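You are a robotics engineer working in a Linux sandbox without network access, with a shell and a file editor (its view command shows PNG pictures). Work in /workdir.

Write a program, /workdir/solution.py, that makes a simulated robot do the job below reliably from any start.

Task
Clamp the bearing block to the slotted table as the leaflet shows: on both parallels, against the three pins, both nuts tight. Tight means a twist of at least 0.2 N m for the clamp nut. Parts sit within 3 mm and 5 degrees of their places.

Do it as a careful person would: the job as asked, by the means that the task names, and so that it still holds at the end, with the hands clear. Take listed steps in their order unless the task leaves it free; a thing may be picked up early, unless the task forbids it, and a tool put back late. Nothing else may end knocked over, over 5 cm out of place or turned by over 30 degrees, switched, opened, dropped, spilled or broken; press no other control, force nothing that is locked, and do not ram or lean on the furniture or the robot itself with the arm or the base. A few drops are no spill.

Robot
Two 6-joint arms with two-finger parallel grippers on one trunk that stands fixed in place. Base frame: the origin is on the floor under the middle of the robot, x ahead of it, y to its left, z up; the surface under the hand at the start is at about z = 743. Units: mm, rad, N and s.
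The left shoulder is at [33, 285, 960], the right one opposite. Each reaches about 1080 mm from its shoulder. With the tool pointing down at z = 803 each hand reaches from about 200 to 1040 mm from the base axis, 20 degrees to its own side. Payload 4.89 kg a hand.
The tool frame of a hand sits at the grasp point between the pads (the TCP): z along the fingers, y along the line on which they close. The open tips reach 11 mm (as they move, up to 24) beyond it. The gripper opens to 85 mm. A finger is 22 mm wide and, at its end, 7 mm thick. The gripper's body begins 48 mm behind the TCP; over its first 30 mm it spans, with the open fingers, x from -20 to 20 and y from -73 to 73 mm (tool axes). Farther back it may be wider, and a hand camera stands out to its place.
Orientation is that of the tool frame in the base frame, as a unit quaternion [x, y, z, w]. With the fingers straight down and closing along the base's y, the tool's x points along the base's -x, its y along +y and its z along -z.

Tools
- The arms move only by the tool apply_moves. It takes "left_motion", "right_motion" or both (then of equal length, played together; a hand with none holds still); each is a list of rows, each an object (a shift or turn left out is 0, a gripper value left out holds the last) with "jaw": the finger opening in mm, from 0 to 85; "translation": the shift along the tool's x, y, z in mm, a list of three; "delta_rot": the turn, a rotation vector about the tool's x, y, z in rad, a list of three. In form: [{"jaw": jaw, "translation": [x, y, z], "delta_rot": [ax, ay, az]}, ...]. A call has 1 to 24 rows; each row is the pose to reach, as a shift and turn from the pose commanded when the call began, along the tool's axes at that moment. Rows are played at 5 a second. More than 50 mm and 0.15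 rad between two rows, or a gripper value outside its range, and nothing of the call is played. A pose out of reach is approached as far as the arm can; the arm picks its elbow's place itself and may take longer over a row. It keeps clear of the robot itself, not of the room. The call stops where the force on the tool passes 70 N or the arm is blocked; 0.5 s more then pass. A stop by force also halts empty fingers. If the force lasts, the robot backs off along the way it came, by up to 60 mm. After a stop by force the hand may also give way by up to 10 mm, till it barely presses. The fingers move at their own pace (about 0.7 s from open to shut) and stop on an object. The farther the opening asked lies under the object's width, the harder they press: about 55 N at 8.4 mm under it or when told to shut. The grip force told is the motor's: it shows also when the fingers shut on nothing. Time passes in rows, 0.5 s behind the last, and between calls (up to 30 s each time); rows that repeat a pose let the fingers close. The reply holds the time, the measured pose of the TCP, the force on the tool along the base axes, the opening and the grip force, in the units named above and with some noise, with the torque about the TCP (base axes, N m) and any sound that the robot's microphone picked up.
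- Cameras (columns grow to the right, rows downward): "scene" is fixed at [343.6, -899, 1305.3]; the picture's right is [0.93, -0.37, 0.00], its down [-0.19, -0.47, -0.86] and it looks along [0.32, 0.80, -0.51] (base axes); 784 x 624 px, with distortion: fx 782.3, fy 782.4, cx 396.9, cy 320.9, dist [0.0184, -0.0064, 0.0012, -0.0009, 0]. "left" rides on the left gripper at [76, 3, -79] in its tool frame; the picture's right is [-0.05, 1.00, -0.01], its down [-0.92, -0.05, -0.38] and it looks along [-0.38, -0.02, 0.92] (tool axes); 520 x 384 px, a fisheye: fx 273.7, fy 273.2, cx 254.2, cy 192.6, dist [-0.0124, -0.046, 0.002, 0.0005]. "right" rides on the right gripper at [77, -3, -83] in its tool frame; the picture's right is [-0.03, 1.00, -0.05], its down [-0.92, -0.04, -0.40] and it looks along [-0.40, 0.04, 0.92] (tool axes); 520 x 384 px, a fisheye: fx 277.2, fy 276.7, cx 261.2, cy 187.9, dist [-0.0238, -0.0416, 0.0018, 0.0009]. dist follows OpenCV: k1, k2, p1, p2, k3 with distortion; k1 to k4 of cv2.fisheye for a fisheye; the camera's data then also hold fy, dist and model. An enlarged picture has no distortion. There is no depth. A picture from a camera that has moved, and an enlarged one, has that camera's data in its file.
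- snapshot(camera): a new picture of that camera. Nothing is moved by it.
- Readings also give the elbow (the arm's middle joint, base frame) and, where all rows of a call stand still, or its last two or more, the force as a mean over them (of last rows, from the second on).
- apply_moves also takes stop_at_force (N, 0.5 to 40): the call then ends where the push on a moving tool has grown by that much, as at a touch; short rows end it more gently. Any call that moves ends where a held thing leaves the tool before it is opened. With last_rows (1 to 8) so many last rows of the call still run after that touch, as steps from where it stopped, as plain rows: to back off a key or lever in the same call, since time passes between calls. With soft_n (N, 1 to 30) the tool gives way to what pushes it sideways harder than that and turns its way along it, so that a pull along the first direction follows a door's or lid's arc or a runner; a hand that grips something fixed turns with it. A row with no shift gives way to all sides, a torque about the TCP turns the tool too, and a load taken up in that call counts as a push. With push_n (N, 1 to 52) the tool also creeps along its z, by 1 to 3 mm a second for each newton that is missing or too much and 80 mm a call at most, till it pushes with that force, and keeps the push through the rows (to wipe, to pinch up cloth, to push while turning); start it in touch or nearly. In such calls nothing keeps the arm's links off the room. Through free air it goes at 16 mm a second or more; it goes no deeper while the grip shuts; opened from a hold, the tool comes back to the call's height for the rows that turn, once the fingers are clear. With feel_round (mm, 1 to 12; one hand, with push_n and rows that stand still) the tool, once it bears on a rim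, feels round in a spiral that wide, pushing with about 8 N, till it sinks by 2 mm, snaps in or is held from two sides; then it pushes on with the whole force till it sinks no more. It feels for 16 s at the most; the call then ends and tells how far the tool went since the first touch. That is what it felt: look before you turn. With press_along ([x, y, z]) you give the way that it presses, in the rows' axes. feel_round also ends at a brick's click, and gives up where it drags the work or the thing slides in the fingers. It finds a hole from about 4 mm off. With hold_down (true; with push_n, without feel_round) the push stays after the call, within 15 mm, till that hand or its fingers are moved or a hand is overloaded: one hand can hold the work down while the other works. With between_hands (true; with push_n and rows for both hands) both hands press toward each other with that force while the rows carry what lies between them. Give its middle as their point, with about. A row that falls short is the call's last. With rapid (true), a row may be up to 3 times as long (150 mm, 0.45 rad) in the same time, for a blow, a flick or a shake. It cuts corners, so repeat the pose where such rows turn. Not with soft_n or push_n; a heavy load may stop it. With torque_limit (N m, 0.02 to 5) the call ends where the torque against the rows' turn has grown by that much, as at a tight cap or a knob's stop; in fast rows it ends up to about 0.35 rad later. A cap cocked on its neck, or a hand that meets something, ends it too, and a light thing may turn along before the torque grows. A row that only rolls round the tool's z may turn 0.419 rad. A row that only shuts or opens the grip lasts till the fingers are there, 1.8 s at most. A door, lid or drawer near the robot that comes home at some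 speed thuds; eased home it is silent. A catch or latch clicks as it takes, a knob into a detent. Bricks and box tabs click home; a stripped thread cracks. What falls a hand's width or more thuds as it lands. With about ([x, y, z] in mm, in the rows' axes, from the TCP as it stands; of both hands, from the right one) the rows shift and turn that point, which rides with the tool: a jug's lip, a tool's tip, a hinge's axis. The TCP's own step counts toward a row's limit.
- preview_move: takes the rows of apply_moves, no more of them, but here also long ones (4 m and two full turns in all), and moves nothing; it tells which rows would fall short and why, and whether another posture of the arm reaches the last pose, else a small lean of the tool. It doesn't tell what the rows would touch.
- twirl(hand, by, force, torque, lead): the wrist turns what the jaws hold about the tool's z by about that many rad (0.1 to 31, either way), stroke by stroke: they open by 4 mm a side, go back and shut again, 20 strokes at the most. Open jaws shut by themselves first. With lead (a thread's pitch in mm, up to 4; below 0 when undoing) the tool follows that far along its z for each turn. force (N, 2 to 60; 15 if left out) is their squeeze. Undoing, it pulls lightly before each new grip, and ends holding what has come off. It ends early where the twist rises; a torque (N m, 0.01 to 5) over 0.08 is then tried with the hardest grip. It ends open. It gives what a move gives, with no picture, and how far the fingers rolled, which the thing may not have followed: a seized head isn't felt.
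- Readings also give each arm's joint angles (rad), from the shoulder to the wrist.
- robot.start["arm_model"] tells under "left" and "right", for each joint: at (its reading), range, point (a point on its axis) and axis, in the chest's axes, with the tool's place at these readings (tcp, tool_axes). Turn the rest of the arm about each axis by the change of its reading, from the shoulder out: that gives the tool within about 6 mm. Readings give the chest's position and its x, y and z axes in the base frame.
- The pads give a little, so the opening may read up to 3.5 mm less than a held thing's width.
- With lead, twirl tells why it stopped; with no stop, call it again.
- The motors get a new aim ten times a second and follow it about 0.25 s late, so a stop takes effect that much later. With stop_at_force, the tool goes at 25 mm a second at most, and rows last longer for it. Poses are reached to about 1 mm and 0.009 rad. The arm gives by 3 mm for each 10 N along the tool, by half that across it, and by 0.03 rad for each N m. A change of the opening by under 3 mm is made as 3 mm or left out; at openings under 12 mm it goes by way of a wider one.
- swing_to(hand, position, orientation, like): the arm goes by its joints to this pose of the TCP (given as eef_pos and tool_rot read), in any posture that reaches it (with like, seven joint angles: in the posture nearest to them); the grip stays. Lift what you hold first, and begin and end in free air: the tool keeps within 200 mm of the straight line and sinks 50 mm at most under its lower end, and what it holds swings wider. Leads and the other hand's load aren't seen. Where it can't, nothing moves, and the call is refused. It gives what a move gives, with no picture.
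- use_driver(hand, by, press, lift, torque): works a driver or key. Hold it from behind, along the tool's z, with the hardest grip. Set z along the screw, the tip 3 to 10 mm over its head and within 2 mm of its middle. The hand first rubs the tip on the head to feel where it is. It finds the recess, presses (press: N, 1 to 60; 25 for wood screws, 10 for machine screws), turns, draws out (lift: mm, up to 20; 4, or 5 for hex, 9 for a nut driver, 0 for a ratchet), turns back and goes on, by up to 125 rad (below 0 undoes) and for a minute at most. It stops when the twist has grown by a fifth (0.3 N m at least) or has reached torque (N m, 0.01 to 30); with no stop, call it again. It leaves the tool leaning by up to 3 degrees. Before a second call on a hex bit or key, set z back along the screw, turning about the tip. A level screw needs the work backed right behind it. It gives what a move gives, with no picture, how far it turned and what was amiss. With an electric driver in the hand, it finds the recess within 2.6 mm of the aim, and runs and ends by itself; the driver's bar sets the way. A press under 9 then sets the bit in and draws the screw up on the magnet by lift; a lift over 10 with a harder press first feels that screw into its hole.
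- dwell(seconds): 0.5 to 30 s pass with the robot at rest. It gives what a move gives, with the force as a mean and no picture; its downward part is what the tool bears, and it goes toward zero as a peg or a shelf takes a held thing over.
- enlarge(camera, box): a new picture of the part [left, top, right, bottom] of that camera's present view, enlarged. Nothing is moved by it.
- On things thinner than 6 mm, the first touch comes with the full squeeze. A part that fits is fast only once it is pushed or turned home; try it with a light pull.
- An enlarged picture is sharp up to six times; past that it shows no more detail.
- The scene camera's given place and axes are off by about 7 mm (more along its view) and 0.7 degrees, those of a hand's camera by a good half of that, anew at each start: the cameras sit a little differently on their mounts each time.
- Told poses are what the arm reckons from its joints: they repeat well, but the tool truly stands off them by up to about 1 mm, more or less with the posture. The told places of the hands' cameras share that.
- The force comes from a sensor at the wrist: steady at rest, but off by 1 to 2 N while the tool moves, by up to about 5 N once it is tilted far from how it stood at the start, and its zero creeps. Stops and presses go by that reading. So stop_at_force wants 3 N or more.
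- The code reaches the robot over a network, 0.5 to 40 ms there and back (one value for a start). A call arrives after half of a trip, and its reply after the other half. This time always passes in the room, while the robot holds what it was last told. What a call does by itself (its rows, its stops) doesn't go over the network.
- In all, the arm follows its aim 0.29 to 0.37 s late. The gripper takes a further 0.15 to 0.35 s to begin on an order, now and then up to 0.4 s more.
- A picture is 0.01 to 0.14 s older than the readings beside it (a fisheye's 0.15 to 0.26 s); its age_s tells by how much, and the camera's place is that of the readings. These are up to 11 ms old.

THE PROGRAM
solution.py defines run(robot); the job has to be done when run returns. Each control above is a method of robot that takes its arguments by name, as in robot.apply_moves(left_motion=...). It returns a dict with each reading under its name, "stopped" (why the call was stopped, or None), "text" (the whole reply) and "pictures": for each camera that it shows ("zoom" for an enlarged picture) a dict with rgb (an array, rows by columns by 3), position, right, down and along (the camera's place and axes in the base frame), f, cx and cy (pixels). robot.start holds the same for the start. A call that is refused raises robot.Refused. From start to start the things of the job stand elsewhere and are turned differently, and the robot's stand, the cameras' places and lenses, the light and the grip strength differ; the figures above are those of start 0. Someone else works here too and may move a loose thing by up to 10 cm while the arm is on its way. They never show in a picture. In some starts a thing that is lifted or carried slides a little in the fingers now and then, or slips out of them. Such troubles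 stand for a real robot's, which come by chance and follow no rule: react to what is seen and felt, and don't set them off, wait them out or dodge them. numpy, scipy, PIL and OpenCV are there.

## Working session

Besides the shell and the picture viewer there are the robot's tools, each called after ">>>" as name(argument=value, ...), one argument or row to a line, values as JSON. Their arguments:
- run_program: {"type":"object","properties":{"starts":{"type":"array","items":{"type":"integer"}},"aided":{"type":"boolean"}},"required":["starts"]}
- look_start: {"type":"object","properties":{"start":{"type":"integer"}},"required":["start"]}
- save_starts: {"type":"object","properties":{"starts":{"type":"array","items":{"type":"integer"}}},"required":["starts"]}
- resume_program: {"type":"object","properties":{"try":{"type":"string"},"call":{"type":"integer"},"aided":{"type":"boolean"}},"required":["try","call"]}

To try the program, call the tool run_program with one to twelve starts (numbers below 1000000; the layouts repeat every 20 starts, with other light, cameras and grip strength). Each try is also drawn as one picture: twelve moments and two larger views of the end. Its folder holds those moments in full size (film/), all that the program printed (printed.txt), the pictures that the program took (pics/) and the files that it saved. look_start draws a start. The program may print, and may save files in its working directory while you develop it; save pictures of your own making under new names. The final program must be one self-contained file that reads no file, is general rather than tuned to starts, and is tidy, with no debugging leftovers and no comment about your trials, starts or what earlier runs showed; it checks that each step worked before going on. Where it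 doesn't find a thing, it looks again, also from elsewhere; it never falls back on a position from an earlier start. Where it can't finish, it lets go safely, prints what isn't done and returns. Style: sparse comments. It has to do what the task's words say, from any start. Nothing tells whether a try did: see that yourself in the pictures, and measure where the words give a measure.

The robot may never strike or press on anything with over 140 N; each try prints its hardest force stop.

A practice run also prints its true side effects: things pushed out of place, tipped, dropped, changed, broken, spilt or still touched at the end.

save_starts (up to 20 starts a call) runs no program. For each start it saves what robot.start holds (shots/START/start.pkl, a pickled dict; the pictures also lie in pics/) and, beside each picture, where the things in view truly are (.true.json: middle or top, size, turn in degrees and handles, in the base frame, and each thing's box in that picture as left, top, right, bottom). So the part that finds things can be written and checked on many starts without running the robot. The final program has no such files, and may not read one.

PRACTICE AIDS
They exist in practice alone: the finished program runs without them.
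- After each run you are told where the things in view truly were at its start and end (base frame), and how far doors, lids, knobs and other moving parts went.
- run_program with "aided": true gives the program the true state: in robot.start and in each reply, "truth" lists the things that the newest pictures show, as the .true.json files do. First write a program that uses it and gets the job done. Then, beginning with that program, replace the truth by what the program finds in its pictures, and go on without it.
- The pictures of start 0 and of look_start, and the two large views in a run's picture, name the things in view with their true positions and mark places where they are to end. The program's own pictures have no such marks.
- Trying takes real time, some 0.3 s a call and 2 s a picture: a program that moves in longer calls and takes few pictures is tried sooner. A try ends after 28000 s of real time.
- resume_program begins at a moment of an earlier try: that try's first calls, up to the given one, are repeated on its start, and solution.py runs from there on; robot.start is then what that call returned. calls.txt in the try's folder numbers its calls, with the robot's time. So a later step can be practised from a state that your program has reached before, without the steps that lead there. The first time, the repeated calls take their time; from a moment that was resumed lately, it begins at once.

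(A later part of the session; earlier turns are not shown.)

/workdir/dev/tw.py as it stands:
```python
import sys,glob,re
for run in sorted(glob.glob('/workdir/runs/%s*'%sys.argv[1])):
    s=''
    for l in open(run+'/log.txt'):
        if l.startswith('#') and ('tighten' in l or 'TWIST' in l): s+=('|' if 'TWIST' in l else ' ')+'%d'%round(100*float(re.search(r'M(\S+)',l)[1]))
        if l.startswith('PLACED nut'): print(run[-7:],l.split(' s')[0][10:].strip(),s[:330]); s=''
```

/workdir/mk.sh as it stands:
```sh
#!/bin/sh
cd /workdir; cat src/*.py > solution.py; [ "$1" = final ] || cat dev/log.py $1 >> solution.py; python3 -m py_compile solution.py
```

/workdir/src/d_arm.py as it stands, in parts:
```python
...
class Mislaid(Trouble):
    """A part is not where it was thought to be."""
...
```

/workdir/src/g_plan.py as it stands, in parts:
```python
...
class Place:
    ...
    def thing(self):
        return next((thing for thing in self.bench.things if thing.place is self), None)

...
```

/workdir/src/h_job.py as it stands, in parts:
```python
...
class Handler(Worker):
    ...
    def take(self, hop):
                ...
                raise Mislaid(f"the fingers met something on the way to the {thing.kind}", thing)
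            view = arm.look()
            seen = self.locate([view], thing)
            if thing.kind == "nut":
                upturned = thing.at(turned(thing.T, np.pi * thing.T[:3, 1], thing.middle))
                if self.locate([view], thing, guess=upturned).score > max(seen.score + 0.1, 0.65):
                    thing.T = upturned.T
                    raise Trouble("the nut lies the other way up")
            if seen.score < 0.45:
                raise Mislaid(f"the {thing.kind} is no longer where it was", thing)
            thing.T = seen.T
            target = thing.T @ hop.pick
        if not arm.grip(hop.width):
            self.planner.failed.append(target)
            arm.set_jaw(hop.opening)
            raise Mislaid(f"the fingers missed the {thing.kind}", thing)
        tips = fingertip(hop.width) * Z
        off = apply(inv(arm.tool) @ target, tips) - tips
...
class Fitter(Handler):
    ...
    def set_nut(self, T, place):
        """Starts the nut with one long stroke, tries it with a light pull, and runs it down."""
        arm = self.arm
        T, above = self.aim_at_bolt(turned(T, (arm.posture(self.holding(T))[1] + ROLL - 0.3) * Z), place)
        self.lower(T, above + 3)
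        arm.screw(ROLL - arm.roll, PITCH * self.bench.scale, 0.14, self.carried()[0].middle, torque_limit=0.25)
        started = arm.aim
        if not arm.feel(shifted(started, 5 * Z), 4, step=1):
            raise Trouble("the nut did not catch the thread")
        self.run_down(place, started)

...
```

```bash
cd /workdir && grep "^TAKE\|DETECT\|PLACED\|TROUBLE\|locate nut\|VERIFY nut" runs/020_start54/log.txt | sed 's/  */ /g' | cut -c1-170
```

```text
TROUBLE resumed
DETECT e0 2s dowel block [-224 69 10] up1.00 0.93 missing []
TAKE nut right cost 12 [395.9 21.7 6.6] -> [60.6 0.0 70.1] lean 0/0 open 43/43 t=63
 fit0 locate nut d [0.9 0.3 0.0] r [ 0.0 0.0 -0.0] score 0.91 at [396.8 22.0 6.6]
 fit1 locate nut d [2.6 1.6 0.0] r [ 0.0 0.0 -0.0] score 0.57 at [398.5 23.2 6.6]
 fit2 locate nut d [-0.1 -0.3 0.0] r [ 0.0 0.0 -0.0] score 0.94 at [396.7 21.7 6.6]
 fit3 locate nut d [1.8 1.0 0.0] r [ 0.0 0.0 -0.0] score 0.56 at [398.6 23.0 6.6]
 fit7 locate nut d [-0.5 -1.1 0.0] r [ 0.0 0.0 -0.0] score 0.91 at [59.3 0.3 76.8]
PLACED nut [-1.4 0.3] s0.91
TAKE nut right cost 24 [ 567.0 -120.2 6.6] -> [-60.6 -0.0 70.1] lean 0/0 open 43/43 t=201
 fit8 locate nut d [0.6 1.8 0.0] r [ 0.0 0.0 -0.0] score 0.51 at [ 567.6 -118.4 6.6]
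 fit9 locate nut d [2.1 2.6 0.0] r [ 0.0 0.0 -0.0] score 0.58 at [ 569.0 -117.6 6.6]
 fit10 locate nut d [0.3 0.1 0.0] r [ 0.0 0.0 -0.0] score 0.48 at [ 567.9 -118.2 6.6]
 fit11 locate nut d [1.9 1.1 0.0] r [ 0.0 0.0 -0.0] score 0.55 at [ 569.5 -117.3 6.6]
TROUBLE the nut did not catch the thread
TROUBLE a part slipped out of the fingers
DETECT e2 2s missing ['nut']
 VERIFY nut [-1.2 0.4] 0.0 v68% s0.94 
TAKE nut left cost 31 [ 24.4 -165.4 4.2] -> [-60.6 -0.0 70.1] lean 7/0 open 43/43 t=286
 fit15 locate nut d [-1.5 1.2 0.0] r [ 0.0 0.0 -0.0] score 0.38 at [ 23.0 -164.3 4.2]
 fit16 locate nut d [-0.9 0.8 0.0] r [ 0.0 0.0 -0.0] score 0.52 at [ 23.5 -164.6 4.2]
TROUBLE the nut is no longer where it was
DETECT e5 2s missing ['nut']
 VERIFY nut [-1.3 0.5] 0.0 v68% s0.93 
TAKE nut left cost 19 [-232.0 -3.1 4.8] -> [-60.6 -0.0 70.1] lean 4/0 open 37/43 t=347
 fit17 locate nut d [-0.2 -0.1 0.0] r [ 0.0 0.0 -0.0] score 0.64 at [-232.2 -3.1 4.8]
 fit18 locate nut d [1.2 1.4 0.0] r [ 0.0 0.0 -0.0] score 0.92 at [-230.8 -1.7 4.8]
TROUBLE the nut lies the other way up
TAKE nut left cost 168 [-232.0 -3.1 4.8] -> [ -34.0 -134.0 13.3] lean 4/0 open 37/43 t=372
 fit19 locate nut d [1.4 1.2 0.0] r [ 0.0 0.0 -0.0] score 0.85 at [-230.6 -1.9 4.8]
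 fit20 locate nut d [-0.4 0.5 0.0] r [ 0.0 0.0 -0.0] score 0.64 at [-232.4 -2.6 4.8]
 fit21 locate nut d [0.2 0.4 0.0] r [ 0.0 0.0 -0.0] score 0.88 at [-230.4 -1.5 4.8]
 fit22 locate nut d [-2.1 -0.5 0.0] r [ 0.0 0.0 -0.0] score 0.68 at [-232.7 -2.4 4.8]
 fit25 locate nut d [ 1.3 -0.7 0.0] r [ 0.0 0.0 -0.0] score 0.75 at [ -32.7 -134.7 6.6]
TAKE nut left cost 172 [ -32.7 -134.7 6.6] -> [ 87.3 -154.7 13.0] lean 52/38 open 43/43 t=408
 fit26 locate nut d [0.7 0.0 0.0] r [ 0.0 0.0 -0.0] score 0.76 at [ -32.0 -134.7 6.6]
 fit27 locate nut d [-0.0 0.0 0.0] r [ 0.0 0.0 -0.0] score 0.56 at [ -32.7 -134.7 6.6]
 fit28 locate nut d [-0.5 0.1 0.0] r [ 0.0 0.0 -0.0] score 0.75 at [ -32.5 -134.6 6.6]
 fit29 locate nut d [-0.9 -0.1 0.0] r [ 0.0 0.0 -0.0] score 0.49 at [ -32.9 -134.8 6.6]
 fit32 locate nut d [0.0 0.5 0.0] r [ 0.0 0.0 -0.1] score 0.93 at [ 92.0 -149.5 13.0]
TAKE nut right cost 157 [ 92.0 -149.5 13.0] -> [ 160.0 -162.0 0.0] lean 37/53 open 43/43 t=442
 fit33 locate nut d [-1.7 -2.5 0.0] r [0.0 0.0 1.3] score 0.90 at [ 90.3 -151.9 13.0]
 fit34 locate nut d [1.0 0.4 0.0] r [0.0 0.0 1.4] score 0.60 at [ 93.0 -149.1 13.0]
 fit35 locate nut d [-0.5 -0.1 0.0] r [ 0.0 0.0 -1.6] score 0.95 at [ 89.8 -152.0 13.0]
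 fit36 locate nut d [2.2 2.5 0.0] r [ 0.0 0.0 -3.7] score 0.52 at [ 92.5 -149.4 13.0]
TROUBLE a part slipped out of the fingers
DETECT e12 3s missing ['nut']
 VERIFY nut [-1.2 0.4] 0.0 v68% s0.93 
TAKE nut right cost 157 [ 90.0 -153.0 13.0] -> [ 160.0 -160.0 0.0] lean 38/53 open 43/43 t=508
 fit38 locate nut d [-1.7 -0.9 0.0] r [ 0.0 0.0 -2.6] score 0.92 at [ 88.3 -153.9 13.0]
 fit39 locate nut d [1.1 1.9 0.0] r [ 0.0 0.0 -2.3] score 0.63 at [ 91.2 -151.0 13.0]
 fit40 locate nut d [-0.5 -0.7 0.0] r [ 0.0 0.0 -1.6] score 0.94 at [ 87.8 -154.6 13.0]
 fit41 locate nut d [2.2 1.8 0.0] r [ 0.0 0.0 -2.5] score 0.53 at [ 90.5 -152.1 13.0]
 fit44 locate nut d [0.7 0.4 0.0] r [ 0.0 0.0 -0.0] score 0.82 at [ 160.7 -159.6 6.6]
TAKE nut left cost 16 [ 160.7 -159.6 6.6] -> [-60.6 -0.0 70.1] lean 0/0 open 43/43 t=541
 fit45 locate nut d [-0.5 0.3 0.0] r [ 0.0 0.0 -0.0] score 0.86 at [ 160.2 -159.3 6.6]
 fit46 locate nut d [1.1 1.8 0.0] r [ 0.0 0.0 -0.0] score 0.54 at [ 161.7 -157.8 6.6]
 fit47 locate nut d [0.0 0.0 0.0] r [ 0.0 0.0 -0.0] score 0.91 at [ 160.2 -159.3 6.6]
 fit48 locate nut d [1.9 1.6 0.0] r [ 0.0 0.0 -0.0] score 0.59 at [ 162.1 -157.7 6.6]
 fit52 locate nut d [1.1 0.7 0.0] r [ 0.0 0.0 -0.0] score 0.97 at [-61.0 0.7 76.8]
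PLACED nut [-0.4 0.7] s0.97
 VERIFY nut [-1.2 0.4] 0.0 v68% s0.93 
 VERIFY nut [-0.1 0.2] 0.0 v68% s0.95 
```

```bash
cd /workdir && timeout 60 python3 - <<'E'
from dev.ed import *
sub('src/h_job.py','''            if seen.score < 0.45:
                raise Mislaid(f"the {thing.kind} is no longer''','''            if seen.score < {"nut": 0.62, "bolt": 0.4}.get(thing.kind, 0.45):
                raise Mislaid(f"the {thing.kind} is no longer''')
E
sh mk.sh; rm -rf src_020; cp -r src src_020; for f in runs/01[2-5]*/log.txt; do sed 's/  */ /g' $f | grep -A2 "take<take . 7" | grep -A1 "locate bolt.*score 0.4" | cut -c1-120 | sed "s|^|${f:5:11} |"; done | grep -v -- "--$" | head -30; df -h /workdir | tail -1
```

```text
012_start25  fit78 locate bolt d [0.7 0.0 0.0] r [0.0 0.0 1.9] score 0.43 at [-62.3 -0.3 45.9]
012_start25 TROUBLE the bolt is no longer where it was
012_start25  fit80 locate bolt d [ 1.0 -0.1 0.0] r [0.0 0.0 2.0] score 0.44 at [-62.0 -0.5 45.9]
012_start25 TROUBLE the bolt is no longer where it was
012_start25  fit82 locate bolt d [1.2 0.2 0.0] r [ 0.0 0.0 -3.4] score 0.44 at [-61.9 -0.4 45.9]
012_start25 TROUBLE the bolt is no longer where it was
012_start35  fit34 locate bolt d [1.3 1.4 0.0] r [0.0 0.0 1.0] score 0.47 at [-59.6 0.9 45.0]
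012_start35 #177 set_jaw<take l [-60.6 -0.2 80.0] F [ 0.0 -0.1 0.5] M0.02 o 7.1 
012_start35  fit63 locate bolt d [ 0.2 -0.2 0.0] r [0.0 0.0 1.1] score 0.49 at [-60.8 0.2 45.0]
012_start35 #314 take<take l 7 [-65.5 0.9 86.5] F [-0.4 -0.2 0.8] M0.03 o 23.1 
012_start35  fit64 locate bolt d [-0.0 0.8 0.0] r [0.0 0.0 3.6] score 0.42 at [-60.8 1.0 45.0]
012_start35 TROUBLE the bolt is no longer where it was
012_start35  fit66 locate bolt d [-0.5 -0.2 0.0] r [0.0 0.0 1.7] score 0.42 at [-61.1 -0.4 45.0]
012_start35 TROUBLE the bolt is no longer where it was
012_start35  fit72 locate bolt d [1.1 1.1 0.0] r [0.0 0.0 3.5] score 0.49 at [-60.8 1.3 45.0]
012_start35 #386 set_jaw<take l [-66.8 0.7 86.6] F [-1.0 -0.3 0.8] M-0.07 o 7.1 
012_start35  fit75 locate bolt d [ 0.5 -0.6 0.0] r [0.0 0.0 1.9] score 0.45 at [-60.6 0.2 45.0]
012_start35 #408 take<take l 7 [-65.4 0.5 86.4] F [-0.6 -0.2 0.8] M0.03 o 23.5 
012_start35  fit76 locate bolt d [-0.4 -0.7 0.0] r [0.0 0.0 2.5] score 0.44 at [-61.1 -0.5 45.0]
012_start35 TROUBLE the bolt is no longer where it was
012_start35  fit82 locate bolt d [ 1.3 -0.2 0.0] r [0.0 0.0 2.3] score 0.44 at [-61.0 0.0 45.0]
012_start35 TROUBLE the bolt is no longer where it was
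012_start35  fit83 locate bolt d [-0.0 0.0 0.0] r [0.0 0.0 3.7] score 0.44 at [-61.2 0.2 45.0]
012_start35 #478 use<withdraw l [-268.7 -416.3 302.2] F [-0.2 -0.6 -0.1] M-0.02 o 24.1 
012_start36  fit56 locate bolt d [ 0.5 -0.3 0.0] r [0.0 0.0 0.6] score 0.46 at [-61.2 -0.6 45.0]
012_start36 #283 set_jaw<take l [-67.2 -0.5 85.6] F [ 0.0 -0.2 0.2] M-0.01 o 7.2 
012_start36  fit59 locate bolt d [ 2.4 -0.0 0.0] r [ 0.0 0.0 -0.1] score 0.49 at [63.5 0.1 45.0]
012_start36 #305 take<take l 7 [62.4 -0.5 78.9] F [ 0.0 -0.1 0.2] M-0.01 o 24.1 
/dev/vda        252G  5.8G   76G   8% /
```

>>> run_program(
  starts=[59,60,61,62,76,78],
)

```text
start 59: the program ran to its end; ended at 1026 s after 501 calls; force stops 0; side effects: none; picture: runs/021_start59/film.png
truly, at the start (base frame, mm): bearing block middle [704.0, -321.0, 748.0], turned -20.0 degrees; stop pin middle [679.0, 184.0, 759.0], turned 141.0 degrees; stop pin middle [835.0, 118.0, 759.0], turned 118.0 degrees; stop pin middle [543.0, 71.0, 759.0], turned 108.0 degrees; tee bolt middle [633.0, 117.0, 772.0], turned -92.0 degrees; ground parallel middle [826.0, -379.0, 745.0], turned -2.0 degrees; stepped packer middle [459.0, 72.0, 760.0], turned -171.0 degrees; slotted strap middle [475.0, -158.0, 744.0], turned 92.0 degrees; tee bolt middle [523.0, -196.0, 772.0], turned -116.0 degrees; ground parallel middle [428.0, -91.0, 745.0], turned 81.0 degrees; stepped packer middle [765.0, -214.0, 760.0], turned -104.0 degrees; slotted strap middle [515.0, 11.0, 744.0], turned 127.0 degrees; clamp nut middle [612.0, 227.0, 745.0], turned 88.0 degrees; clamp nut middle [608.0, -420.0, 745.0], turned -8.0 degrees; dowel block middle [753.0, 202.0, 749.0], turned -88.0 degrees; die spring middle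 [511.0, -576.0, 761.0], turned -146.0 degrees
truly, at the end (base frame, mm): bearing block middle [636.0, -86.0, 790.0], turned 82.0 degrees; stop pin middle [661.0, -38.0, 772.0], turned 142.0 degrees; stop pin middle [663.0, -118.0, 772.0], turned 121.0 degrees; stop pin middle [670.0, -63.0, 772.0], turned 63.0 degrees; tee bolt middle [644.0, -22.0, 786.0], turned -101.0 degrees; stepped packer middle [649.0, 18.0, 788.0], turned 82.0 degrees; slotted strap middle [626.0, -157.0, 806.0], turned -98.0 degrees; tee bolt middle [628.0, -148.0, 786.0], turned -98.0 degrees; ground parallel middle [620.0, -84.0, 773.0], turned 83.0 degrees; stepped packer middle [621.0, -191.0, 788.0], turned -98.0 degrees; slotted strap middle [645.0, -15.0, 806.0], turned 83.0 degrees; clamp nut middle [644.0, -23.0, 819.0], turned -128.0 degrees; clamp nut middle [628.0, -148.0, 819.0], turned 150.0 degrees; die spring middle [511.0, -576.0, 761.0], turned -146.0 degrees
calls 501 pics 153 real 1089

start 60: the program ran to its end; ended at 1058 s after 520 calls; force stops 0; side effects: none; picture: runs/021_start60/film.png
truly, at the start (base frame, mm): bearing block middle [831.0, -289.0, 754.0], turned -15.0 degrees; stop pin middle [710.0, 296.0, 765.0], turned 15.0 degrees; stop pin middle [768.0, 243.0, 765.0], turned -179.0 degrees; stop pin middle [640.0, 154.0, 765.0], turned 120.0 degrees; tee bolt middle [766.0, 141.0, 779.0], turned -96.0 degrees; ground parallel middle [651.0, 233.0, 751.0], turned 47.0 degrees; stepped packer middle [879.0, -81.0, 766.0], turned -59.0 degrees; slotted strap middle [538.0, 13.0, 750.0], turned 122.0 degrees; tee bolt middle [730.0, -281.0, 779.0], turned -54.0 degrees; ground parallel middle [574.0, -96.0, 751.0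], turned 122.0 degrees; stepped packer middle [542.0, -229.0, 766.0], turned 114.0 degrees; slotted strap middle [753.0, -389.0, 750.0], turned 30.0 degrees; clamp nut middle [713.0, 367.0, 751.0], turned -63.0 degrees; clamp nut middle [757.0, -516.0, 751.0], turned -17.0 degrees; dowel block middle [858.0, 208.0, 755.0], turned -106.0 degrees
truly, at the end (base frame, mm): bearing block middle [739.0, -54.0, 798.0], turned 90.0 degrees; stop pin middle [771.0, -25.0, 779.0], turned -180.0 degrees; tee bolt middle [738.0, 11.0, 794.0], turned -93.0 degrees; ground parallel middle [755.0, -54.0, 780.0], turned -90.0 degrees; stepped packer middle [738.0, 55.0, 796.0], turned 90.0 degrees; slotted strap middle [738.0, 21.0, 815.0], turned 90.0 degrees; tee bolt middle [737.0, -121.0, 794.0], turned 90.0 degrees; ground parallel middle [722.0, -53.0, 780.0], turned -90.0 degrees; stepped packer middle [738.0, -163.0, 796.0], turned -90.0 degrees; slotted strap middle [737.0, -129.0, 815.0], turned -90.0 degrees; clamp nut middle [738.0, 11.0, 828.0], turned -166.0 degrees; clamp nut middle [737.0, -121.0, 828.0], turned -110.0 degrees
calls 520 pics 153 real 1079

start 61: the program ran to its end; ended at 985 s after 488 calls; force stops 0; side effects: none; picture: runs/021_start61/film.png
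truly, at the start (base frame, mm): bearing block middle [770.0, -470.0, 753.0], turned -98.0 degrees; stop pin middle [911.0, 78.0, 765.0], turned 53.0 degrees; stop pin middle [795.0, 130.0, 765.0], turned 92.0 degrees; stop pin middle [869.0, -48.0, 765.0], turned 159.0 degrees; tee bolt middle [766.0, 43.0, 779.0], turned -112.0 degrees; ground parallel middle [640.0, 49.0, 750.0], turned 98.0 degrees; stepped packer middle [827.0, -237.0, 766.0], turned 141.0 degrees; slotted strap middle [561.0, -182.0, 749.0], turned -132.0 degrees; tee bolt middle [784.0, -375.0, 779.0], turned -116.0 degrees; ground parallel middle [438.0, -536.0, 750.0], turned 102.0 degrees; stepped packer middle [561.0, -428.0, 766.0], turned -43.0 degrees; slotted strap middle [509.0, -325.0, 749.0], turned -95.0 degrees; clamp nut middle [675.0, 172.0, 750.0], turned 161.0 degrees; clamp nut middle [674.0, -503.0, 750.0], turned -130.0 degrees; dowel block middle [852.0, 91.0, 754.0], turned -112.0 degrees; stripper nut middle [491.0, -728.0, 749.0], turned 52.0 degrees
truly, at the end (base frame, mm): bearing block middle [696.0, -199.0, 798.0], turned 79.0 degrees; stop pin middle [723.0, -235.0, 779.0], turned 34.0 degrees; stop pin middle [735.0, -176.0, 779.0], turned 57.0 degrees; stop pin middle [726.0, -149.0, 779.0], turned 159.0 degrees; tee bolt middle [709.0, -132.0, 794.0], turned -101.0 degrees; ground parallel middle [680.0, -196.0, 780.0], turned 79.0 degrees; stepped packer middle [717.0, -88.0, 796.0], turned 79.0 degrees; slotted strap middle [681.0, -275.0, 815.0], turned -100.0 degrees; tee bolt middle [683.0, -267.0, 794.0], turned -101.0 degrees; ground parallel middle [713.0, -203.0, 780.0], turned -101.0 degrees; stepped packer middle [675.0, -310.0, 796.0], turned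 -101.0 degrees; slotted strap middle [711.0, -124.0, 815.0], turned 80.0 degrees; clamp nut middle [709.0, -132.0, 829.0], turned -104.0 degrees; clamp nut middle [683.0, -267.0, 829.0], turned -61.0 degrees
calls 488 pics 153 real 1024

start 62: the program ran to its end; ended at 1021 s after 503 calls; force stops 0; side effects: none; picture: runs/021_start62/film.png
truly, at the start (base frame, mm): bearing block middle [928.0, -78.0, 753.0], turned 48.0 degrees; stop pin middle [713.0, 559.0, 773.0], turned -82.0 degrees; stop pin middle [799.0, 444.0, 764.0], turned 77.0 degrees; stop pin middle [886.0, 234.0, 764.0], turned 14.0 degrees; tee bolt middle [656.0, 498.0, 778.0], turned -67.0 degrees; ground parallel middle [531.0, 235.0, 750.0], turned 54.0 degrees; stepped packer middle [692.0, 395.0, 765.0], turned 180.0 degrees; slotted strap middle [602.0, 399.0, 749.0], turned 139.0 degrees; tee bolt middle [873.0, 114.0, 778.0], turned -112.0 degrees; ground parallel middle [565.0, 120.0, 750.0], turned -123.0 degrees; stepped packer middle [881.0, 31.0, 765.0], turned -171.0 degrees; slotted strap middle [615.0, 30.0, 749.0], turned -1.0 degrees; clamp nut middle [586.0, 589.0, 750.0], turned 27.0 degrees; clamp nut middle [805.0, -152.0, 750.0], turned 4.0 degrees; dowel block middle [719.0, 512.0, 754.0], turned -82.0 degrees
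truly, at the end (base frame, mm): bearing block middle [720.0, 206.0, 797.0], turned 102.0 degrees; stop pin middle [745.0, 242.0, 778.0], turned -100.0 degrees; stop pin middle [758.0, 185.0, 778.0], turned 14.0 degrees; ground parallel middle [703.0, 203.0, 779.0], turned -77.0 degrees; stepped packer middle [695.0, 314.0, 795.0], turned 103.0 degrees; slotted strap middle [702.0, 279.0, 814.0], turned 102.0 degrees; tee bolt middle [733.0, 141.0, 793.0], turned 103.0 degrees; ground parallel middle [735.0, 210.0, 779.0], turned 102.0 degrees; stepped packer middle [743.0, 98.0, 795.0], turned -77.0 degrees; slotted strap middle [736.0, 133.0, 814.0], turned -78.0 degrees; clamp nut middle [704.0, 271.0, 827.0], turned 105.0 degrees; clamp nut middle [733.0, 141.0, 827.0], turned 64.0 degrees
calls 503 pics 153 real 1063

start 76: the program ran to its end; ended at 1110 s after 545 calls; force stops 0; side effects: none; picture: runs/021_start76/film.png
truly, at the start (base frame, mm): bearing block middle [740.0, -285.0, 743.0], turned -100.0 degrees; stop pin middle [653.0, 328.0, 754.0], turned -126.0 degrees; stop pin middle [661.0, 370.0, 754.0], turned 85.0 degrees; stop pin middle [651.0, 247.0, 754.0], turned 117.0 degrees; tee bolt middle [556.0, 233.0, 767.0], turned -78.0 degrees; ground parallel middle [539.0, -204.0, 741.0], turned -105.0 degrees; stepped packer middle [615.0, 386.0, 755.0], turned -11.0 degrees; slotted strap middle [818.0, 196.0, 740.0], turned 0.0 degrees; tee bolt middle [829.0, -164.0, 767.0], turned -52.0 degrees; ground parallel middle [500.0, 121.0, 741.0], turned 94.0 degrees; stepped packer middle [525.0, -61.0, 755.0], turned -71.0 degrees; slotted strap middle [457.0, 230.0, 740.0], turned 81.0 degrees; clamp nut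 middle [634.0, 460.0, 741.0], turned 51.0 degrees; clamp nut middle [657.0, -245.0, 741.0], turned -162.0 degrees; dowel block middle [792.0, 324.0, 744.0], turned -61.0 degrees
truly, at the end (base frame, mm): bearing block middle [682.0, 88.0, 784.0], turned -83.0 degrees; stop pin middle [715.0, 65.0, 766.0], turned 122.0 degrees; stop pin middle [708.0, 118.0, 766.0], turned 83.0 degrees; ground parallel middle [697.0, 90.0, 767.0], turned -83.0 degrees; stepped packer middle [670.0, 187.0, 782.0], turned 97.0 degrees; slotted strap middle [691.0, 19.0, 799.0], turned -82.0 degrees; tee bolt middle [690.0, 27.0, 780.0], turned 94.0 degrees; ground parallel middle [667.0, 86.0, 767.0], turned 97.0 degrees; stepped packer middle [696.0, -13.0, 782.0], turned -83.0 degrees; slotted strap middle [673.0, 156.0, 799.0], turned 97.0 degrees; clamp nut middle [674.0, 147.0, 811.0], turned -179.0 degrees; clamp nut middle [690.0, 27.0, 811.0], turned 82.0 degrees
calls 545 pics 166 real 1142

start 78: the program ran to its end; ended at 1305 s after 660 calls; force stops 0; side effects: none; picture: runs/021_start78/film.png
truly, at the start (base frame, mm): bearing block middle [754.0, -540.0, 746.0], turned -116.0 degrees; stop pin middle [1027.0, 83.0, 758.0], turned 130.0 degrees; stop pin middle [947.0, -36.0, 758.0], turned 69.0 degrees; stop pin middle [818.0, 39.0, 758.0], turned -115.0 degrees; tee bolt middle [696.0, 52.0, 772.0], turned -78.0 degrees; ground parallel middle [611.0, -36.0, 743.0], turned -168.0 degrees; stepped packer middle [685.0, 104.0, 759.0], turned 115.0 degrees; slotted strap middle [586.0, 20.0, 742.0], turned -137.0 degrees; tee bolt middle [774.0, -420.0, 772.0], turned -88.0 degrees; ground parallel middle [617.0, -133.0, 743.0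], turned 16.0 degrees; stepped packer middle [599.0, -323.0, 759.0], turned 46.0 degrees; slotted strap middle [599.0, -470.0, 742.0], turned -14.0 degrees; clamp nut middle [816.0, 240.0, 743.0], turned 139.0 degrees; clamp nut middle [638.0, -615.0, 743.0], turned -6.0 degrees; die spring middle [609.0, -676.0, 761.0], turned -147.0 degrees; guide pillar middle [686.0, -718.0, 792.0], turned -50.0 degrees
truly, at the end (base frame, mm): bearing block middle [746.0, -172.0, 790.0], turned 78.0 degrees; stop pin middle [783.0, -151.0, 772.0], turned 100.0 degrees; stop pin middle [771.0, -208.0, 772.0], turned 10.0 degrees; tee bolt middle [759.0, -108.0, 786.0], turned -105.0 degrees; ground parallel middle [761.0, -177.0, 773.0], turned -102.0 degrees; stepped packer middle [768.0, -65.0, 788.0], turned 77.0 degrees; slotted strap middle [730.0, -247.0, 807.0], turned -102.0 degrees; tee bolt middle [732.0, -236.0, 786.0], turned 78.0 degrees; ground parallel middle [729.0, -170.0, 773.0], turned 78.0 degrees; stepped packer middle [722.0, -280.0, 788.0], turned -102.0 degrees; slotted strap middle [760.0, -100.0, 807.0], turned 78.0 degrees; clamp nut middle [759.0, -108.0, 821.0], turned -17.0 degrees; clamp nut middle [732.0, -236.0, 821.0], turned -176.0 degrees
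calls 660 pics 178 real 1550
```

```bash
cd /workdir && timeout 60 python3 dev/rep.py 021 30; timeout 60 python3 dev/tw.py 021 | cut -c1-260
```

```text
021_start59 seen 14 max nut1.6/0.0° bol1.3/0.0° low bol0.45 twist 0.49 0.50
   228:the block is no longer where it was
   DETECT e4 2s block [275 149 10] up1.00 0.94; packer [109 146 22] up1.00 0.78; nut [334 18 7] up1.00 0.90 missing []
021_start60 seen 14 max nut1.3/0.0° low bol0.46 twist 0.52 0.46
   178:the parallel is no longer where it was
   DETECT e3 2s strap [-68 -199 6] up1.00 0.86; packer [175 -196 23] up1.00 0.72; parallel [101 -146 7] up1.00 0.93 missing []
021_start61 seen 14 max par1.6/-0.1° low bol0.51 bol0.43 twist 0.75 0.59
   101:pin the left tool went since the first touch: [0.2, 0.1, 0.0]
   176:the parallel is no longer where it was
   DETECT e3 1s parallel [-216 -5 7] up1.00 0.92; nut [-361 -90 7] up1.00 0.85 missing []
021_start62 seen 14 max nut1.3/0.0° bol1.6/0.0° low bol0.41 twist 0.98 0.33
   174:the parallel is no longer where it was
   DETECT e3 2s strap [-215 -72 6] up1.00 0.76; parallel [49 -169 7] up1.00 0.83; parallel [-21 -137 7] up1.00 0.88 missing []
021_start76 seen 14 max  low bol0.42 twist 0.41 0.40
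   SLIP pin #106 [-26.9 36.8 143.5]
   79:pin heard: thud
   DETECT e1 1s strap [-90 150 6] up1.00 0.91; pin [11 101 6] up0.00 0.90 missing []
   119:aside pin left cost 121 [10.8 101.3 5.6] -> [40.0 -140.0 -0.4] lean 38/53
021_start78 seen 14 max nut2.1/0.0° bol1.8/0.0° low bol0.51 twist 0.30 0.31
   81:pin the right tool went since the first touch: [0.5, -0.1, 0.0]
   102:pin the left tool went since the first touch: [-0.2, -0.7, -4.2]
   230:the block is no longer where it was
   DETECT e4 3s block [433 99 10] up1.00 0.95; strap [321 -81 6] up1.00 0.88; nut [455 -13 7] up1.00 0.90 missing []
   SLIP packer #293 [177.0 -112.2 142.4]
   DETECT e6 2s strap [321 -81 6] up1.00 0.88; packer [175 -112 23] up1.00 0.81 missing []
   518:the nut sits off its place
start59 [-1.0  0.4] |-17 28 40 40 50 41 42 49
start59 [-0.2  0.5] |-24 35 38 30 38 46 50
start60 [-0.1 -0.5] |-28 33 44 44 27 52
start60 [1.2 0.1] |-4 12 16 19 27 21 48 48 46
start61 [0.7 0.9] |4 29 16 54 29 39 75
start61 [ 0.3 -0.1] |-20 31 36 44 36 59
start62 [ 1.3 -0.4] |-17 26 48 42 40 35 49 98
start62 [-0.8 -0.8] |-28 30|-28 8 36 48 45 33
start76 [ 0.4 -0.3] |-27 32 45 42 34 40 32 29 31 31 45 41
start76 [-0.1  0.4] |-24 27 33 15 33 40 34 31 40
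start78 [-1.9  0.7] |-24 24 28 25 23 24 20 34 21 28 24 19 25|-39 24 13 25 18 22 19 8 21 6 31 28 31 27 23 31 22 32 29|-40 28 18 31 27 29 31 21 30 20 30 28 31 30
start78 [ 0.0 -0.2] |-27 26 29 19 24 21 21 30 20 25 24 21 24 18 31 22 32 25 22 23 27|-37 30 19 19 24 12 16 20 17 34 27 34 16 24 27 11 30 24 31
```

View /workdir/runs/021_start78/film.png

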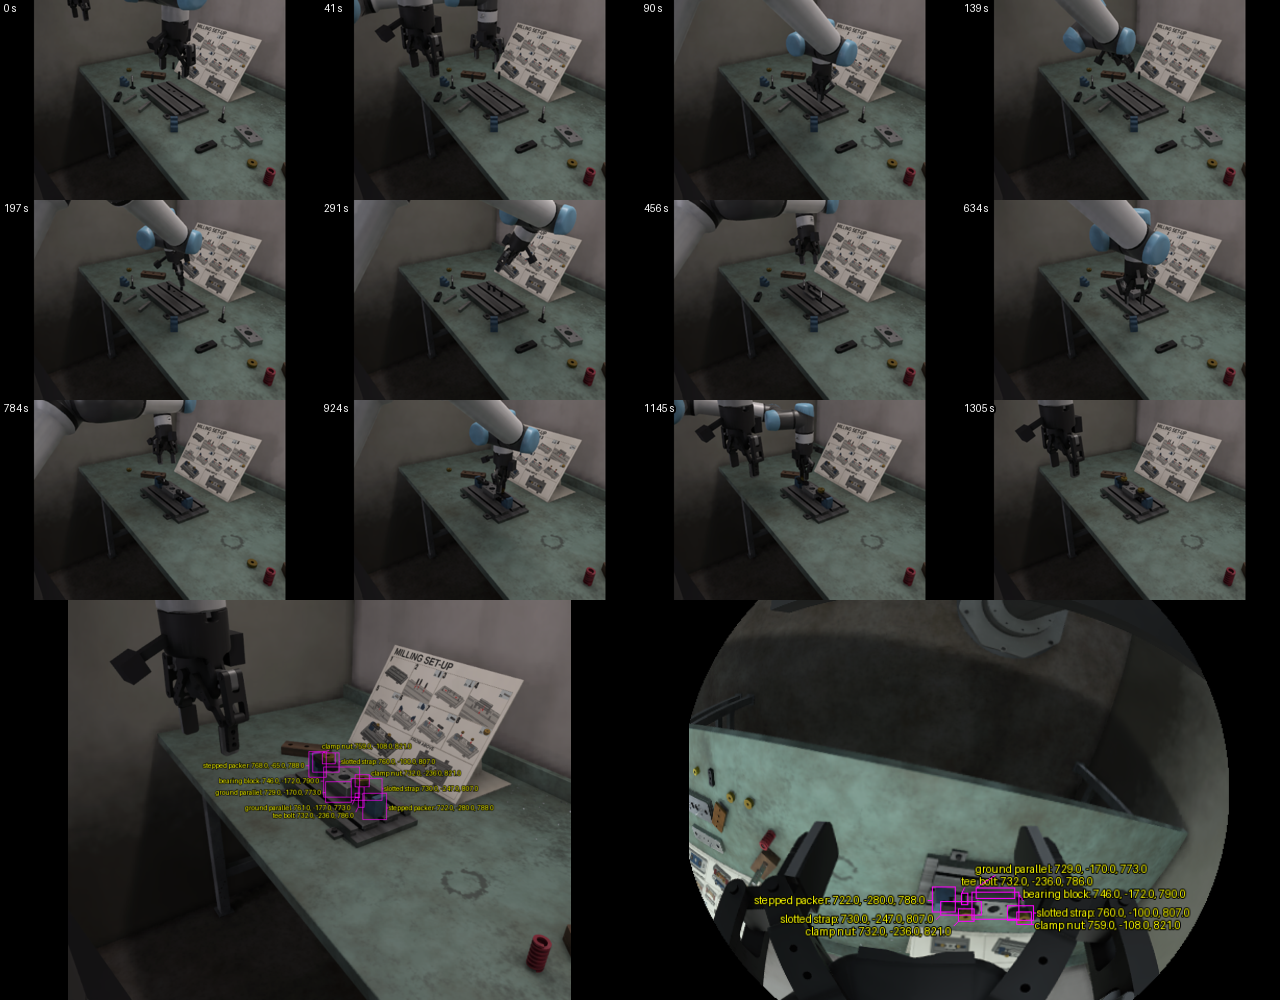

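```bash
cd /workdir && n=$(grep -n "TAKE nut" runs/021_start78/log.txt | head -1 | cut -d: -f1); sed -n "$((n-13)),$((n+165))p" runs/021_start78/log.txt | sed 's/  */ /g' | grep -v "VERIFY [ps]\|VERIFY bl\|look_from" | awk '/tighten/{k++; if(k%6!=1) next} {print}' | sed "s/{'torque_limit': 0.25}/TL/; s/run_down/rd/g" | cut -c1-120
```

```text
INSPECT e8
 VERIFY bolt [ 0.1 -0.0] 0.0 v22% s0.70 
 VERIFY bolt [ 0.3 -0.4] 0.0 v19% s0.72 
TAKE nut right cost 12 [454.6 -12.5 7.3] -> [66.9 0.0 77.4] lean 0/0 open 45/45 t=777
#398 take<take r [338.2 3.6 145.2] F [ 0.7 -0.3 -0.9] M-0.03 o 45.2 
#399 take<take r [454.4 -11.2 131.7] F [ 0.9 -0.4 -0.9] M-0.01 o 45.2 
#400 take<take r 7 [454.8 -12.4 50.7] F [ 0.8 -0.3 -0.5] M-0.02 o 45.2 
 fit79 locate nut d [-0.1 -0.0 0.0] r [ 0.0 0.0 -0.0] score 0.96 at [454.5 -12.6 7.3]
 fit80 locate nut d [1.9 1.2 0.0] r [ 0.0 0.0 -0.0] score 0.59 at [456.4 -11.3 7.3]
#402 take<take r 7 [454.4 -12.9 28.0] F [ 1.2 -0.4 -0.7] M-0.03 o 45.2 
 fit81 locate nut d [0.3 0.1 0.0] r [ 0.0 0.0 -0.0] score 0.96 at [454.8 -12.5 7.3]
 fit82 locate nut d [2.5 1.6 0.0] r [ 0.0 0.0 -0.0] score 0.56 at [457.0 -10.9 7.3]
#404 set_jaw<grip r [454.4 -12.8 28.2] F [ 1.2 -0.4 0.0] M-0.02 o 29.3 
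 fit83 in_hand nut d [ 0.2 -0.4 0.0] r [-0.0 0.0 0.0] score 1.00 at 
#406 lift<mount r 30 [454.7 -12.6 52.5] F [ 0.5 -0.7 -1.5] M-0.04 o 29.3 
#407 hover<sight r [ 67.0 -0.4 132.0] F [ 0.8 -1.2 -0.9] M-0.01 o 29.3 
 fit84 in_hand nut d [ 0.1 0.0 -0.0] r [ 0.0 -0.0 0.0] score 0.99 at 
 fit85 sight table d [-0.8 -0.0 0.0] r [ 0.0 0.0 -0.1] score 0.84 at 
#409 lower<set_nut r 6 [ 66.1 0.2 116.0] F [ 0.9 -0.2 -1.0] M-0.01 o 29.3 
#410 lower<set_nut r 6 [ 66.2 0.0 113.9] F [ 0.7 -1.0 0.7] M-0.01 o 29.3 TOUCH
#411 screw<set_nut r TL [ 66.5 0.9 113.3] F [-0.3 -0.2 -1.0] M-0.01 o 29.3 
#412 screw<set_nut r TL [ 66.5 0.5 113.1] F [ 0.4 -0.6 -0.7] M-0.03 o 29.3 
#413 set_nut<mount r 4 [ 66.5 0.4 113.6] F [ 0.3 -0.9 -1.5] M-0.02 o 29.3 TOUCH
#414 rd<set_nut r 15 [ 66.9 0.9 113.2] F [-0.8 0.2 -1.6] M-0.03 o 29.3 
#415 set_jaw<rd r [ 67.4 1.5 113.3] F [ 0.7 -0.8 -1.1] M-0.03 o 37.1 
#416 rd<set_nut r [ 66.7 0.6 113.2] F [ 0.6 -0.6 -0.4] M-0.03 o 37.1 
#417 screw<rd r [ 66.8 0.8 113.2] F [ 1.1 -0.3 -0.7] M-0.02 o 37.1 
#418 set_jaw<grip r [ 66.8 0.8 113.3] F [ 1.2 -0.4 -0.6] M-0.03 o 29.3 
#419 screw<rd r TL [ 67.0 1.1 112.1] F [-1.0 -0.8 -0.6] M-0.01 o 29.3 
#420 set_jaw<rd r [ 67.0 1.1 112.1] F [ 0.8 -0.6 -0.4] M-0.03 o 38.0 
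#421 rd<set_nut r [ 67.0 1.1 112.1] F [ 0.5 -0.6 -0.2] M-0.04 o 38.0 
#422 screw<rd r [ 66.7 1.0 112.3] F [ 0.8 -1.2 -0.7] M-0.02 o 38.0 
#423 set_jaw<grip r [ 66.7 0.9 112.4] F [ 0.9 -1.4 -0.6] M-0.02 o 29.3 
#424 screw<rd r TL [ 66.2 0.8 111.1] F [-0.1 -0.1 -0.7] M-0.01 o 29.3 
#425 set_jaw<rd r [ 66.6 1.6 111.4] F [ 0.7 -0.4 -1.2] M-0.02 o 37.1 
#426 rd<set_nut r [ 66.6 1.6 111.4] F [ 0.6 -1.0 -0.9] M-0.02 o 37.1 
#427 screw<rd r [ 66.5 1.7 110.7] F [ 1.2 -1.0 -0.5] M-0.02 o 37.1 
#428 set_jaw<grip r [ 66.5 1.7 110.8] F [ 1.3 -1.2 -0.2] M-0.03 o 29.3 
#429 screw<rd r TL [ 67.3 1.2 109.6] F [-0.3 -0.2 -0.8] M-0.03 o 29.3 
#430 set_jaw<rd r [ 67.3 1.2 109.7] F [ 0.6 -0.8 -0.7] M-0.02 o 37.1 
#431 rd<set_nut r [ 67.3 1.2 109.7] F [ 1.1 -0.8 -1.0] M-0.03 o 37.1 
#432 screw<rd r [ 67.1 1.0 109.8] F [ 0.8 -0.2 -0.6] M-0.02 o 37.1 
#433 set_jaw<grip r [ 67.1 1.0 109.9] F [ 0.8 -0.7 -0.2] M-0.02 o 29.3 
#434 screw<rd r TL [ 66.7 0.9 108.7] F [-1.2 0.2 -0.5] M0.00 o 29.3 
#435 set_jaw<rd r [ 66.6 0.8 108.7] F [ 1.1 -0.5 -0.2] M-0.01 o 38.0 
#436 rd<set_nut r [ 66.6 0.8 108.7] F [ 1.1 -1.2 -1.0] M-0.02 o 38.0 
#437 screw<rd r [ 66.5 1.2 108.6] F [ 0.7 -1.3 -0.9] M-0.03 o 38.0 
#438 set_jaw<grip r [ 66.5 1.2 108.7] F [ 0.9 -1.4 -0.8] M-0.03 o 29.3 
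#439 screw<rd r TL [ 66.1 1.2 107.4] F [-0.1 -0.2 -1.1] M-0.01 o 29.3 
#440 set_jaw<rd r [ 66.0 1.1 107.5] F [ 0.8 -0.9 -0.7] M-0.02 o 38.0 
#441 rd<set_nut r [ 66.0 1.1 107.5] F [ 1.2 -0.9 -0.2] M-0.02 o 38.0 
#442 screw<rd r [ 66.5 1.3 107.4] F [ 0.3 -0.5 -0.4] M-0.03 o 38.0 
#443 set_jaw<grip r [ 66.5 1.2 107.5] F [ 0.6 -0.7 -0.3] M-0.02 o 28.7 
#444 screw<rd r TL [ 67.3 1.2 106.2] F [-0.5 0.7 -1.1] M-0.01 o 28.7 
#445 set_jaw<rd r [ 67.1 1.0 106.3] F [ 0.7 -0.7 -1.0] M-0.02 o 37.1 
#446 rd<set_nut r [ 67.1 1.0 106.3] F [ 1.0 -0.8 -0.3] M-0.03 o 37.1 
#447 screw<rd r [ 66.4 1.1 106.4] F [ 0.7 -1.2 -1.0] M-0.03 o 37.1 
#448 set_jaw<grip r [ 66.5 1.2 106.4] F [ 0.9 -1.3 -1.0] M-0.03 o 29.3 
#449 screw<rd r TL [ 64.1 0.1 105.9] F [-1.0 -0.8 0.7] M-0.24 o 29.3 TWIST
#450 screw<tighten r [ 64.1 0.2 105.9] F [ 1.8 -1.2 -0.7] M0.24 o 29.3 
#456 screw<tighten r [ 64.0 0.9 105.9] F [ 0.1 -0.8 0.4] M0.34 o 29.3 
#462 set_jaw<rd r [ 64.0 0.3 105.8] F [ 0.9 -1.0 -0.6] M-0.04 o 38.0 
#463 rd<set_nut r [ 66.7 0.6 105.8] F [ 0.4 -1.3 -1.0] M-0.03 o 38.0 
#464 screw<rd r [ 66.6 0.8 105.9] F [ 0.9 -1.0 -0.5] M-0.03 o 38.0 
#465 set_jaw<grip r [ 64.9 0.7 106.2] F [ 2.3 4.7 -0.4] M0.01 o 29.3 
#466 screw<rd r TL [ 64.9 0.2 106.1] F [ 2.6 0.1 -0.8] M-0.39 o 29.3 TWIST
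#467 screw<tighten r [ 64.7 0.0 106.1] F [ 0.9 -1.4 -1.0] M0.24 o 29.3 
#473 screw<tighten r [ 64.3 -0.1 106.1] F [ 0.9 -0.7 -0.9] M0.08 o 29.3 
#479 screw<tighten r [ 64.9 0.3 106.2] F [ 3.5 0.0 -1.1] M0.27 o 29.3 
#485 set_jaw<let_go r [ 64.8 0.2 106.2] F [ 1.3 -0.7 -0.3] M-0.03 o 44.7 
#486 let_go<mount r [ 64.8 -0.1 139.0] F [ 1.1 -0.7 -0.5] M-0.05 o 45.2 
 fit86 locate nut d [-0.1 0.6 0.0] r [ 0.0 0.0 -0.0] score 0.95 at [64.9 1.1 84.7]
INSPECT e9
 VERIFY nut [64.8 0.8 84.7] 0.0 v67% s0.95 
TROUBLE the nut sits off its place
TAKE nut right cost 0 [64.8 0.8 84.7] -> [66.9 0.0 77.4] lean 0/0 open 45/45 t=1076
#501 take<take r [ 52.1 11.1 141.5] F [ 1.1 -1.2 -1.2] M-0.03 o 45.2 
#502 take<take r [ 65.3 1.2 130.8] F [ 0.8 -0.6 -1.2] M-0.03 o 45.2 
#503 take<take r 7 [ 64.5 1.6 128.0] F [ 1.2 -0.8 -0.7] M-0.03 o 45.2 
 fit87 locate nut d [ 0.3 -0.7 0.0] r [ 0.0 0.0 -0.0] score 0.95 at [65.2 0.1 84.7]
 fit88 locate nut d [2.0 0.8 0.0] r [ 0.0 0.0 -0.0] score 0.30 at [66.8 1.5 84.7]
#505 take<take r 7 [ 64.7 0.2 105.2] F [ 1.4 -1.0 -0.6] M-0.01 o 44.7 
 fit89 locate nut d [0.2 0.4 0.0] r [ 0.0 0.0 -0.0] score 0.92 at [65.3 0.5 84.7]
 fit90 locate nut d [-0.1 -0.2 0.0] r [ 0.0 0.0 -0.0] score 0.32 at [65.1 -0.1 84.7]
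#507 set_jaw<grip r [ 64.7 0.4 105.2] F [-0.1 -1.3 0.0] M-0.15 o 29.3 
 fit91 in_hand nut d [-0.1 -0.4 0.0] r [-0.0 -0.0 -0.0] score 0.97 at 
#509 lift<mount r 8 [ 64.7 0.4 105.3] F [-1.1 -1.9 -0.6] M-0.10 o 29.3 TOUCH
#510 lift<mount r 6 [ 64.7 0.4 105.3] F [ 0.5 -1.4 0.3] M-0.03 o 29.3 
#511 screw<mount r [ 64.5 -0.0 105.6] F [ 3.7 0.4 -0.8] M-0.34 o 29.3 
#512 rd<mount r 15 [ 64.7 0.1 105.5] F [ 4.4 7.1 -0.9] M-0.12 o 29.3 
#513 set_jaw<rd r [ 64.6 0.1 105.6] F [ 1.4 -1.2 -0.8] M-0.03 o 37.1 
#514 rd<mount r [ 69.4 0.2 105.7] F [ 1.5 0.2 -0.2] M-0.02 o 37.1 
#515 screw<rd r [ 68.9 0.8 105.6] F [ 3.5 1.9 -1.0] M-0.07 o 37.7 
#516 set_jaw<grip r [ 64.9 0.6 106.5] F [ 7.3 12.4 -0.7] M-0.03 o 29.3 
#517 screw<rd r TL [ 65.0 -0.1 106.4] F [ 3.7 -0.7 -0.7] M-0.40 o 29.3 TWIST
#518 screw<tighten r [ 64.6 -0.8 106.4] F [ 1.3 0.8 -1.1] M0.28 o 29.3 
#524 screw<tighten r [ 64.4 -0.2 106.2] F [ 3.4 2.3 -0.6] M0.21 o 29.3 
#530 screw<tighten r [ 65.3 0.1 106.3] F [ 5.2 -0.3 -0.7] M0.30 o 29.3 
#531 set_jaw<let_go r [ 65.3 0.1 106.3] F [ 1.0 -0.9 -0.8] M-0.02 o 45.2 
#532 let_go<mount r [ 65.1 -1.2 138.5] F [ 1.1 -1.0 -1.3] M-0.04 o 45.2 
 fit92 locate nut d [-0.4 -0.1 0.0] r [ 0.0 0.0 -0.0] score 0.98 at [64.2 0.6 84.7]
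INSPECT e10
 VERIFY nut [65.0 0.7 84.7] 0.0 v67% s0.95 
PLACED nut [-1.9 0.7] s0.95
TAKE nut left cost 21 [-418.6 -16.7 7.3] -> [-66.9 0.0 77.4] lean 0/0 open 45/45 t=1200
#547 use<take r [ 196.9 -342.3 307.7] F [ 1.2 -1.2 -0.7] M-0.04 o 85.3 
#548 use<take r [ 205.0 -359.0 313.8] F [ 1.2 -0.5 -1.9] M-0.03 o 85.3 
#549 take<take l [-417.6 -16.9 130.7] F [0.2 0.3 0.4] M-0.01 o 46.1 
#550 take<take l 7 [-417.9 -16.7 50.4] F [0.0 0.6 0.7] M0.00 o 46.1 
 fit93 locate nut d [-0.1 0.7 0.0] r [ 0.0 0.0 -0.0] score 0.96 at [-418.7 -15.9 7.3]
 fit94 locate nut d [1.3 2.9 0.0] r [ 0.0 0.0 -0.0] score 0.58 at [-417.3 -13.8 7.3]
#552 take<take l 7 [-418.6 -16.0 28.8] F [0.2 0.1 1.0] M-0.01 o 46.1 
 fit95 locate nut d [-0.2 0.0 0.0] r [ 0.0 0.0 -0.0] score 0.94 at [-418.9 -15.9 7.3]
 fit96 locate nut d [1.3 2.4 0.0] r [ 0.0 0.0 -0.0] score 0.56 at [-417.4 -13.6 7.3]
#554 set_jaw<grip l [-418.7 -15.9 28.8] F [0.7 0.3 1.5] M-0.02 o 29.3 
 fit97 in_hand nut d [-0.1 0.3 0.0] r [ 0.0 -0.0 0.0] score 1.00 at 
#556 lift<mount l 30 [-418.6 -16.2 52.8] F [ 0.3 0.4 -0.6] M-0.01 o 29.3 
#557 hover<sight l [-66.9 -1.1 134.8] F [ 0.1 0.9 -0.2] M-0.01 o 29.3 
 fit98 in_hand nut d [0.0 0.0 0.0] r [ 0.0 0.0 -0.0] score 0.92 at 
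 fit99 sight table d [-0.2 -0.7 0.0] r [0.0 0.0 0.1] score 0.82 at 
```

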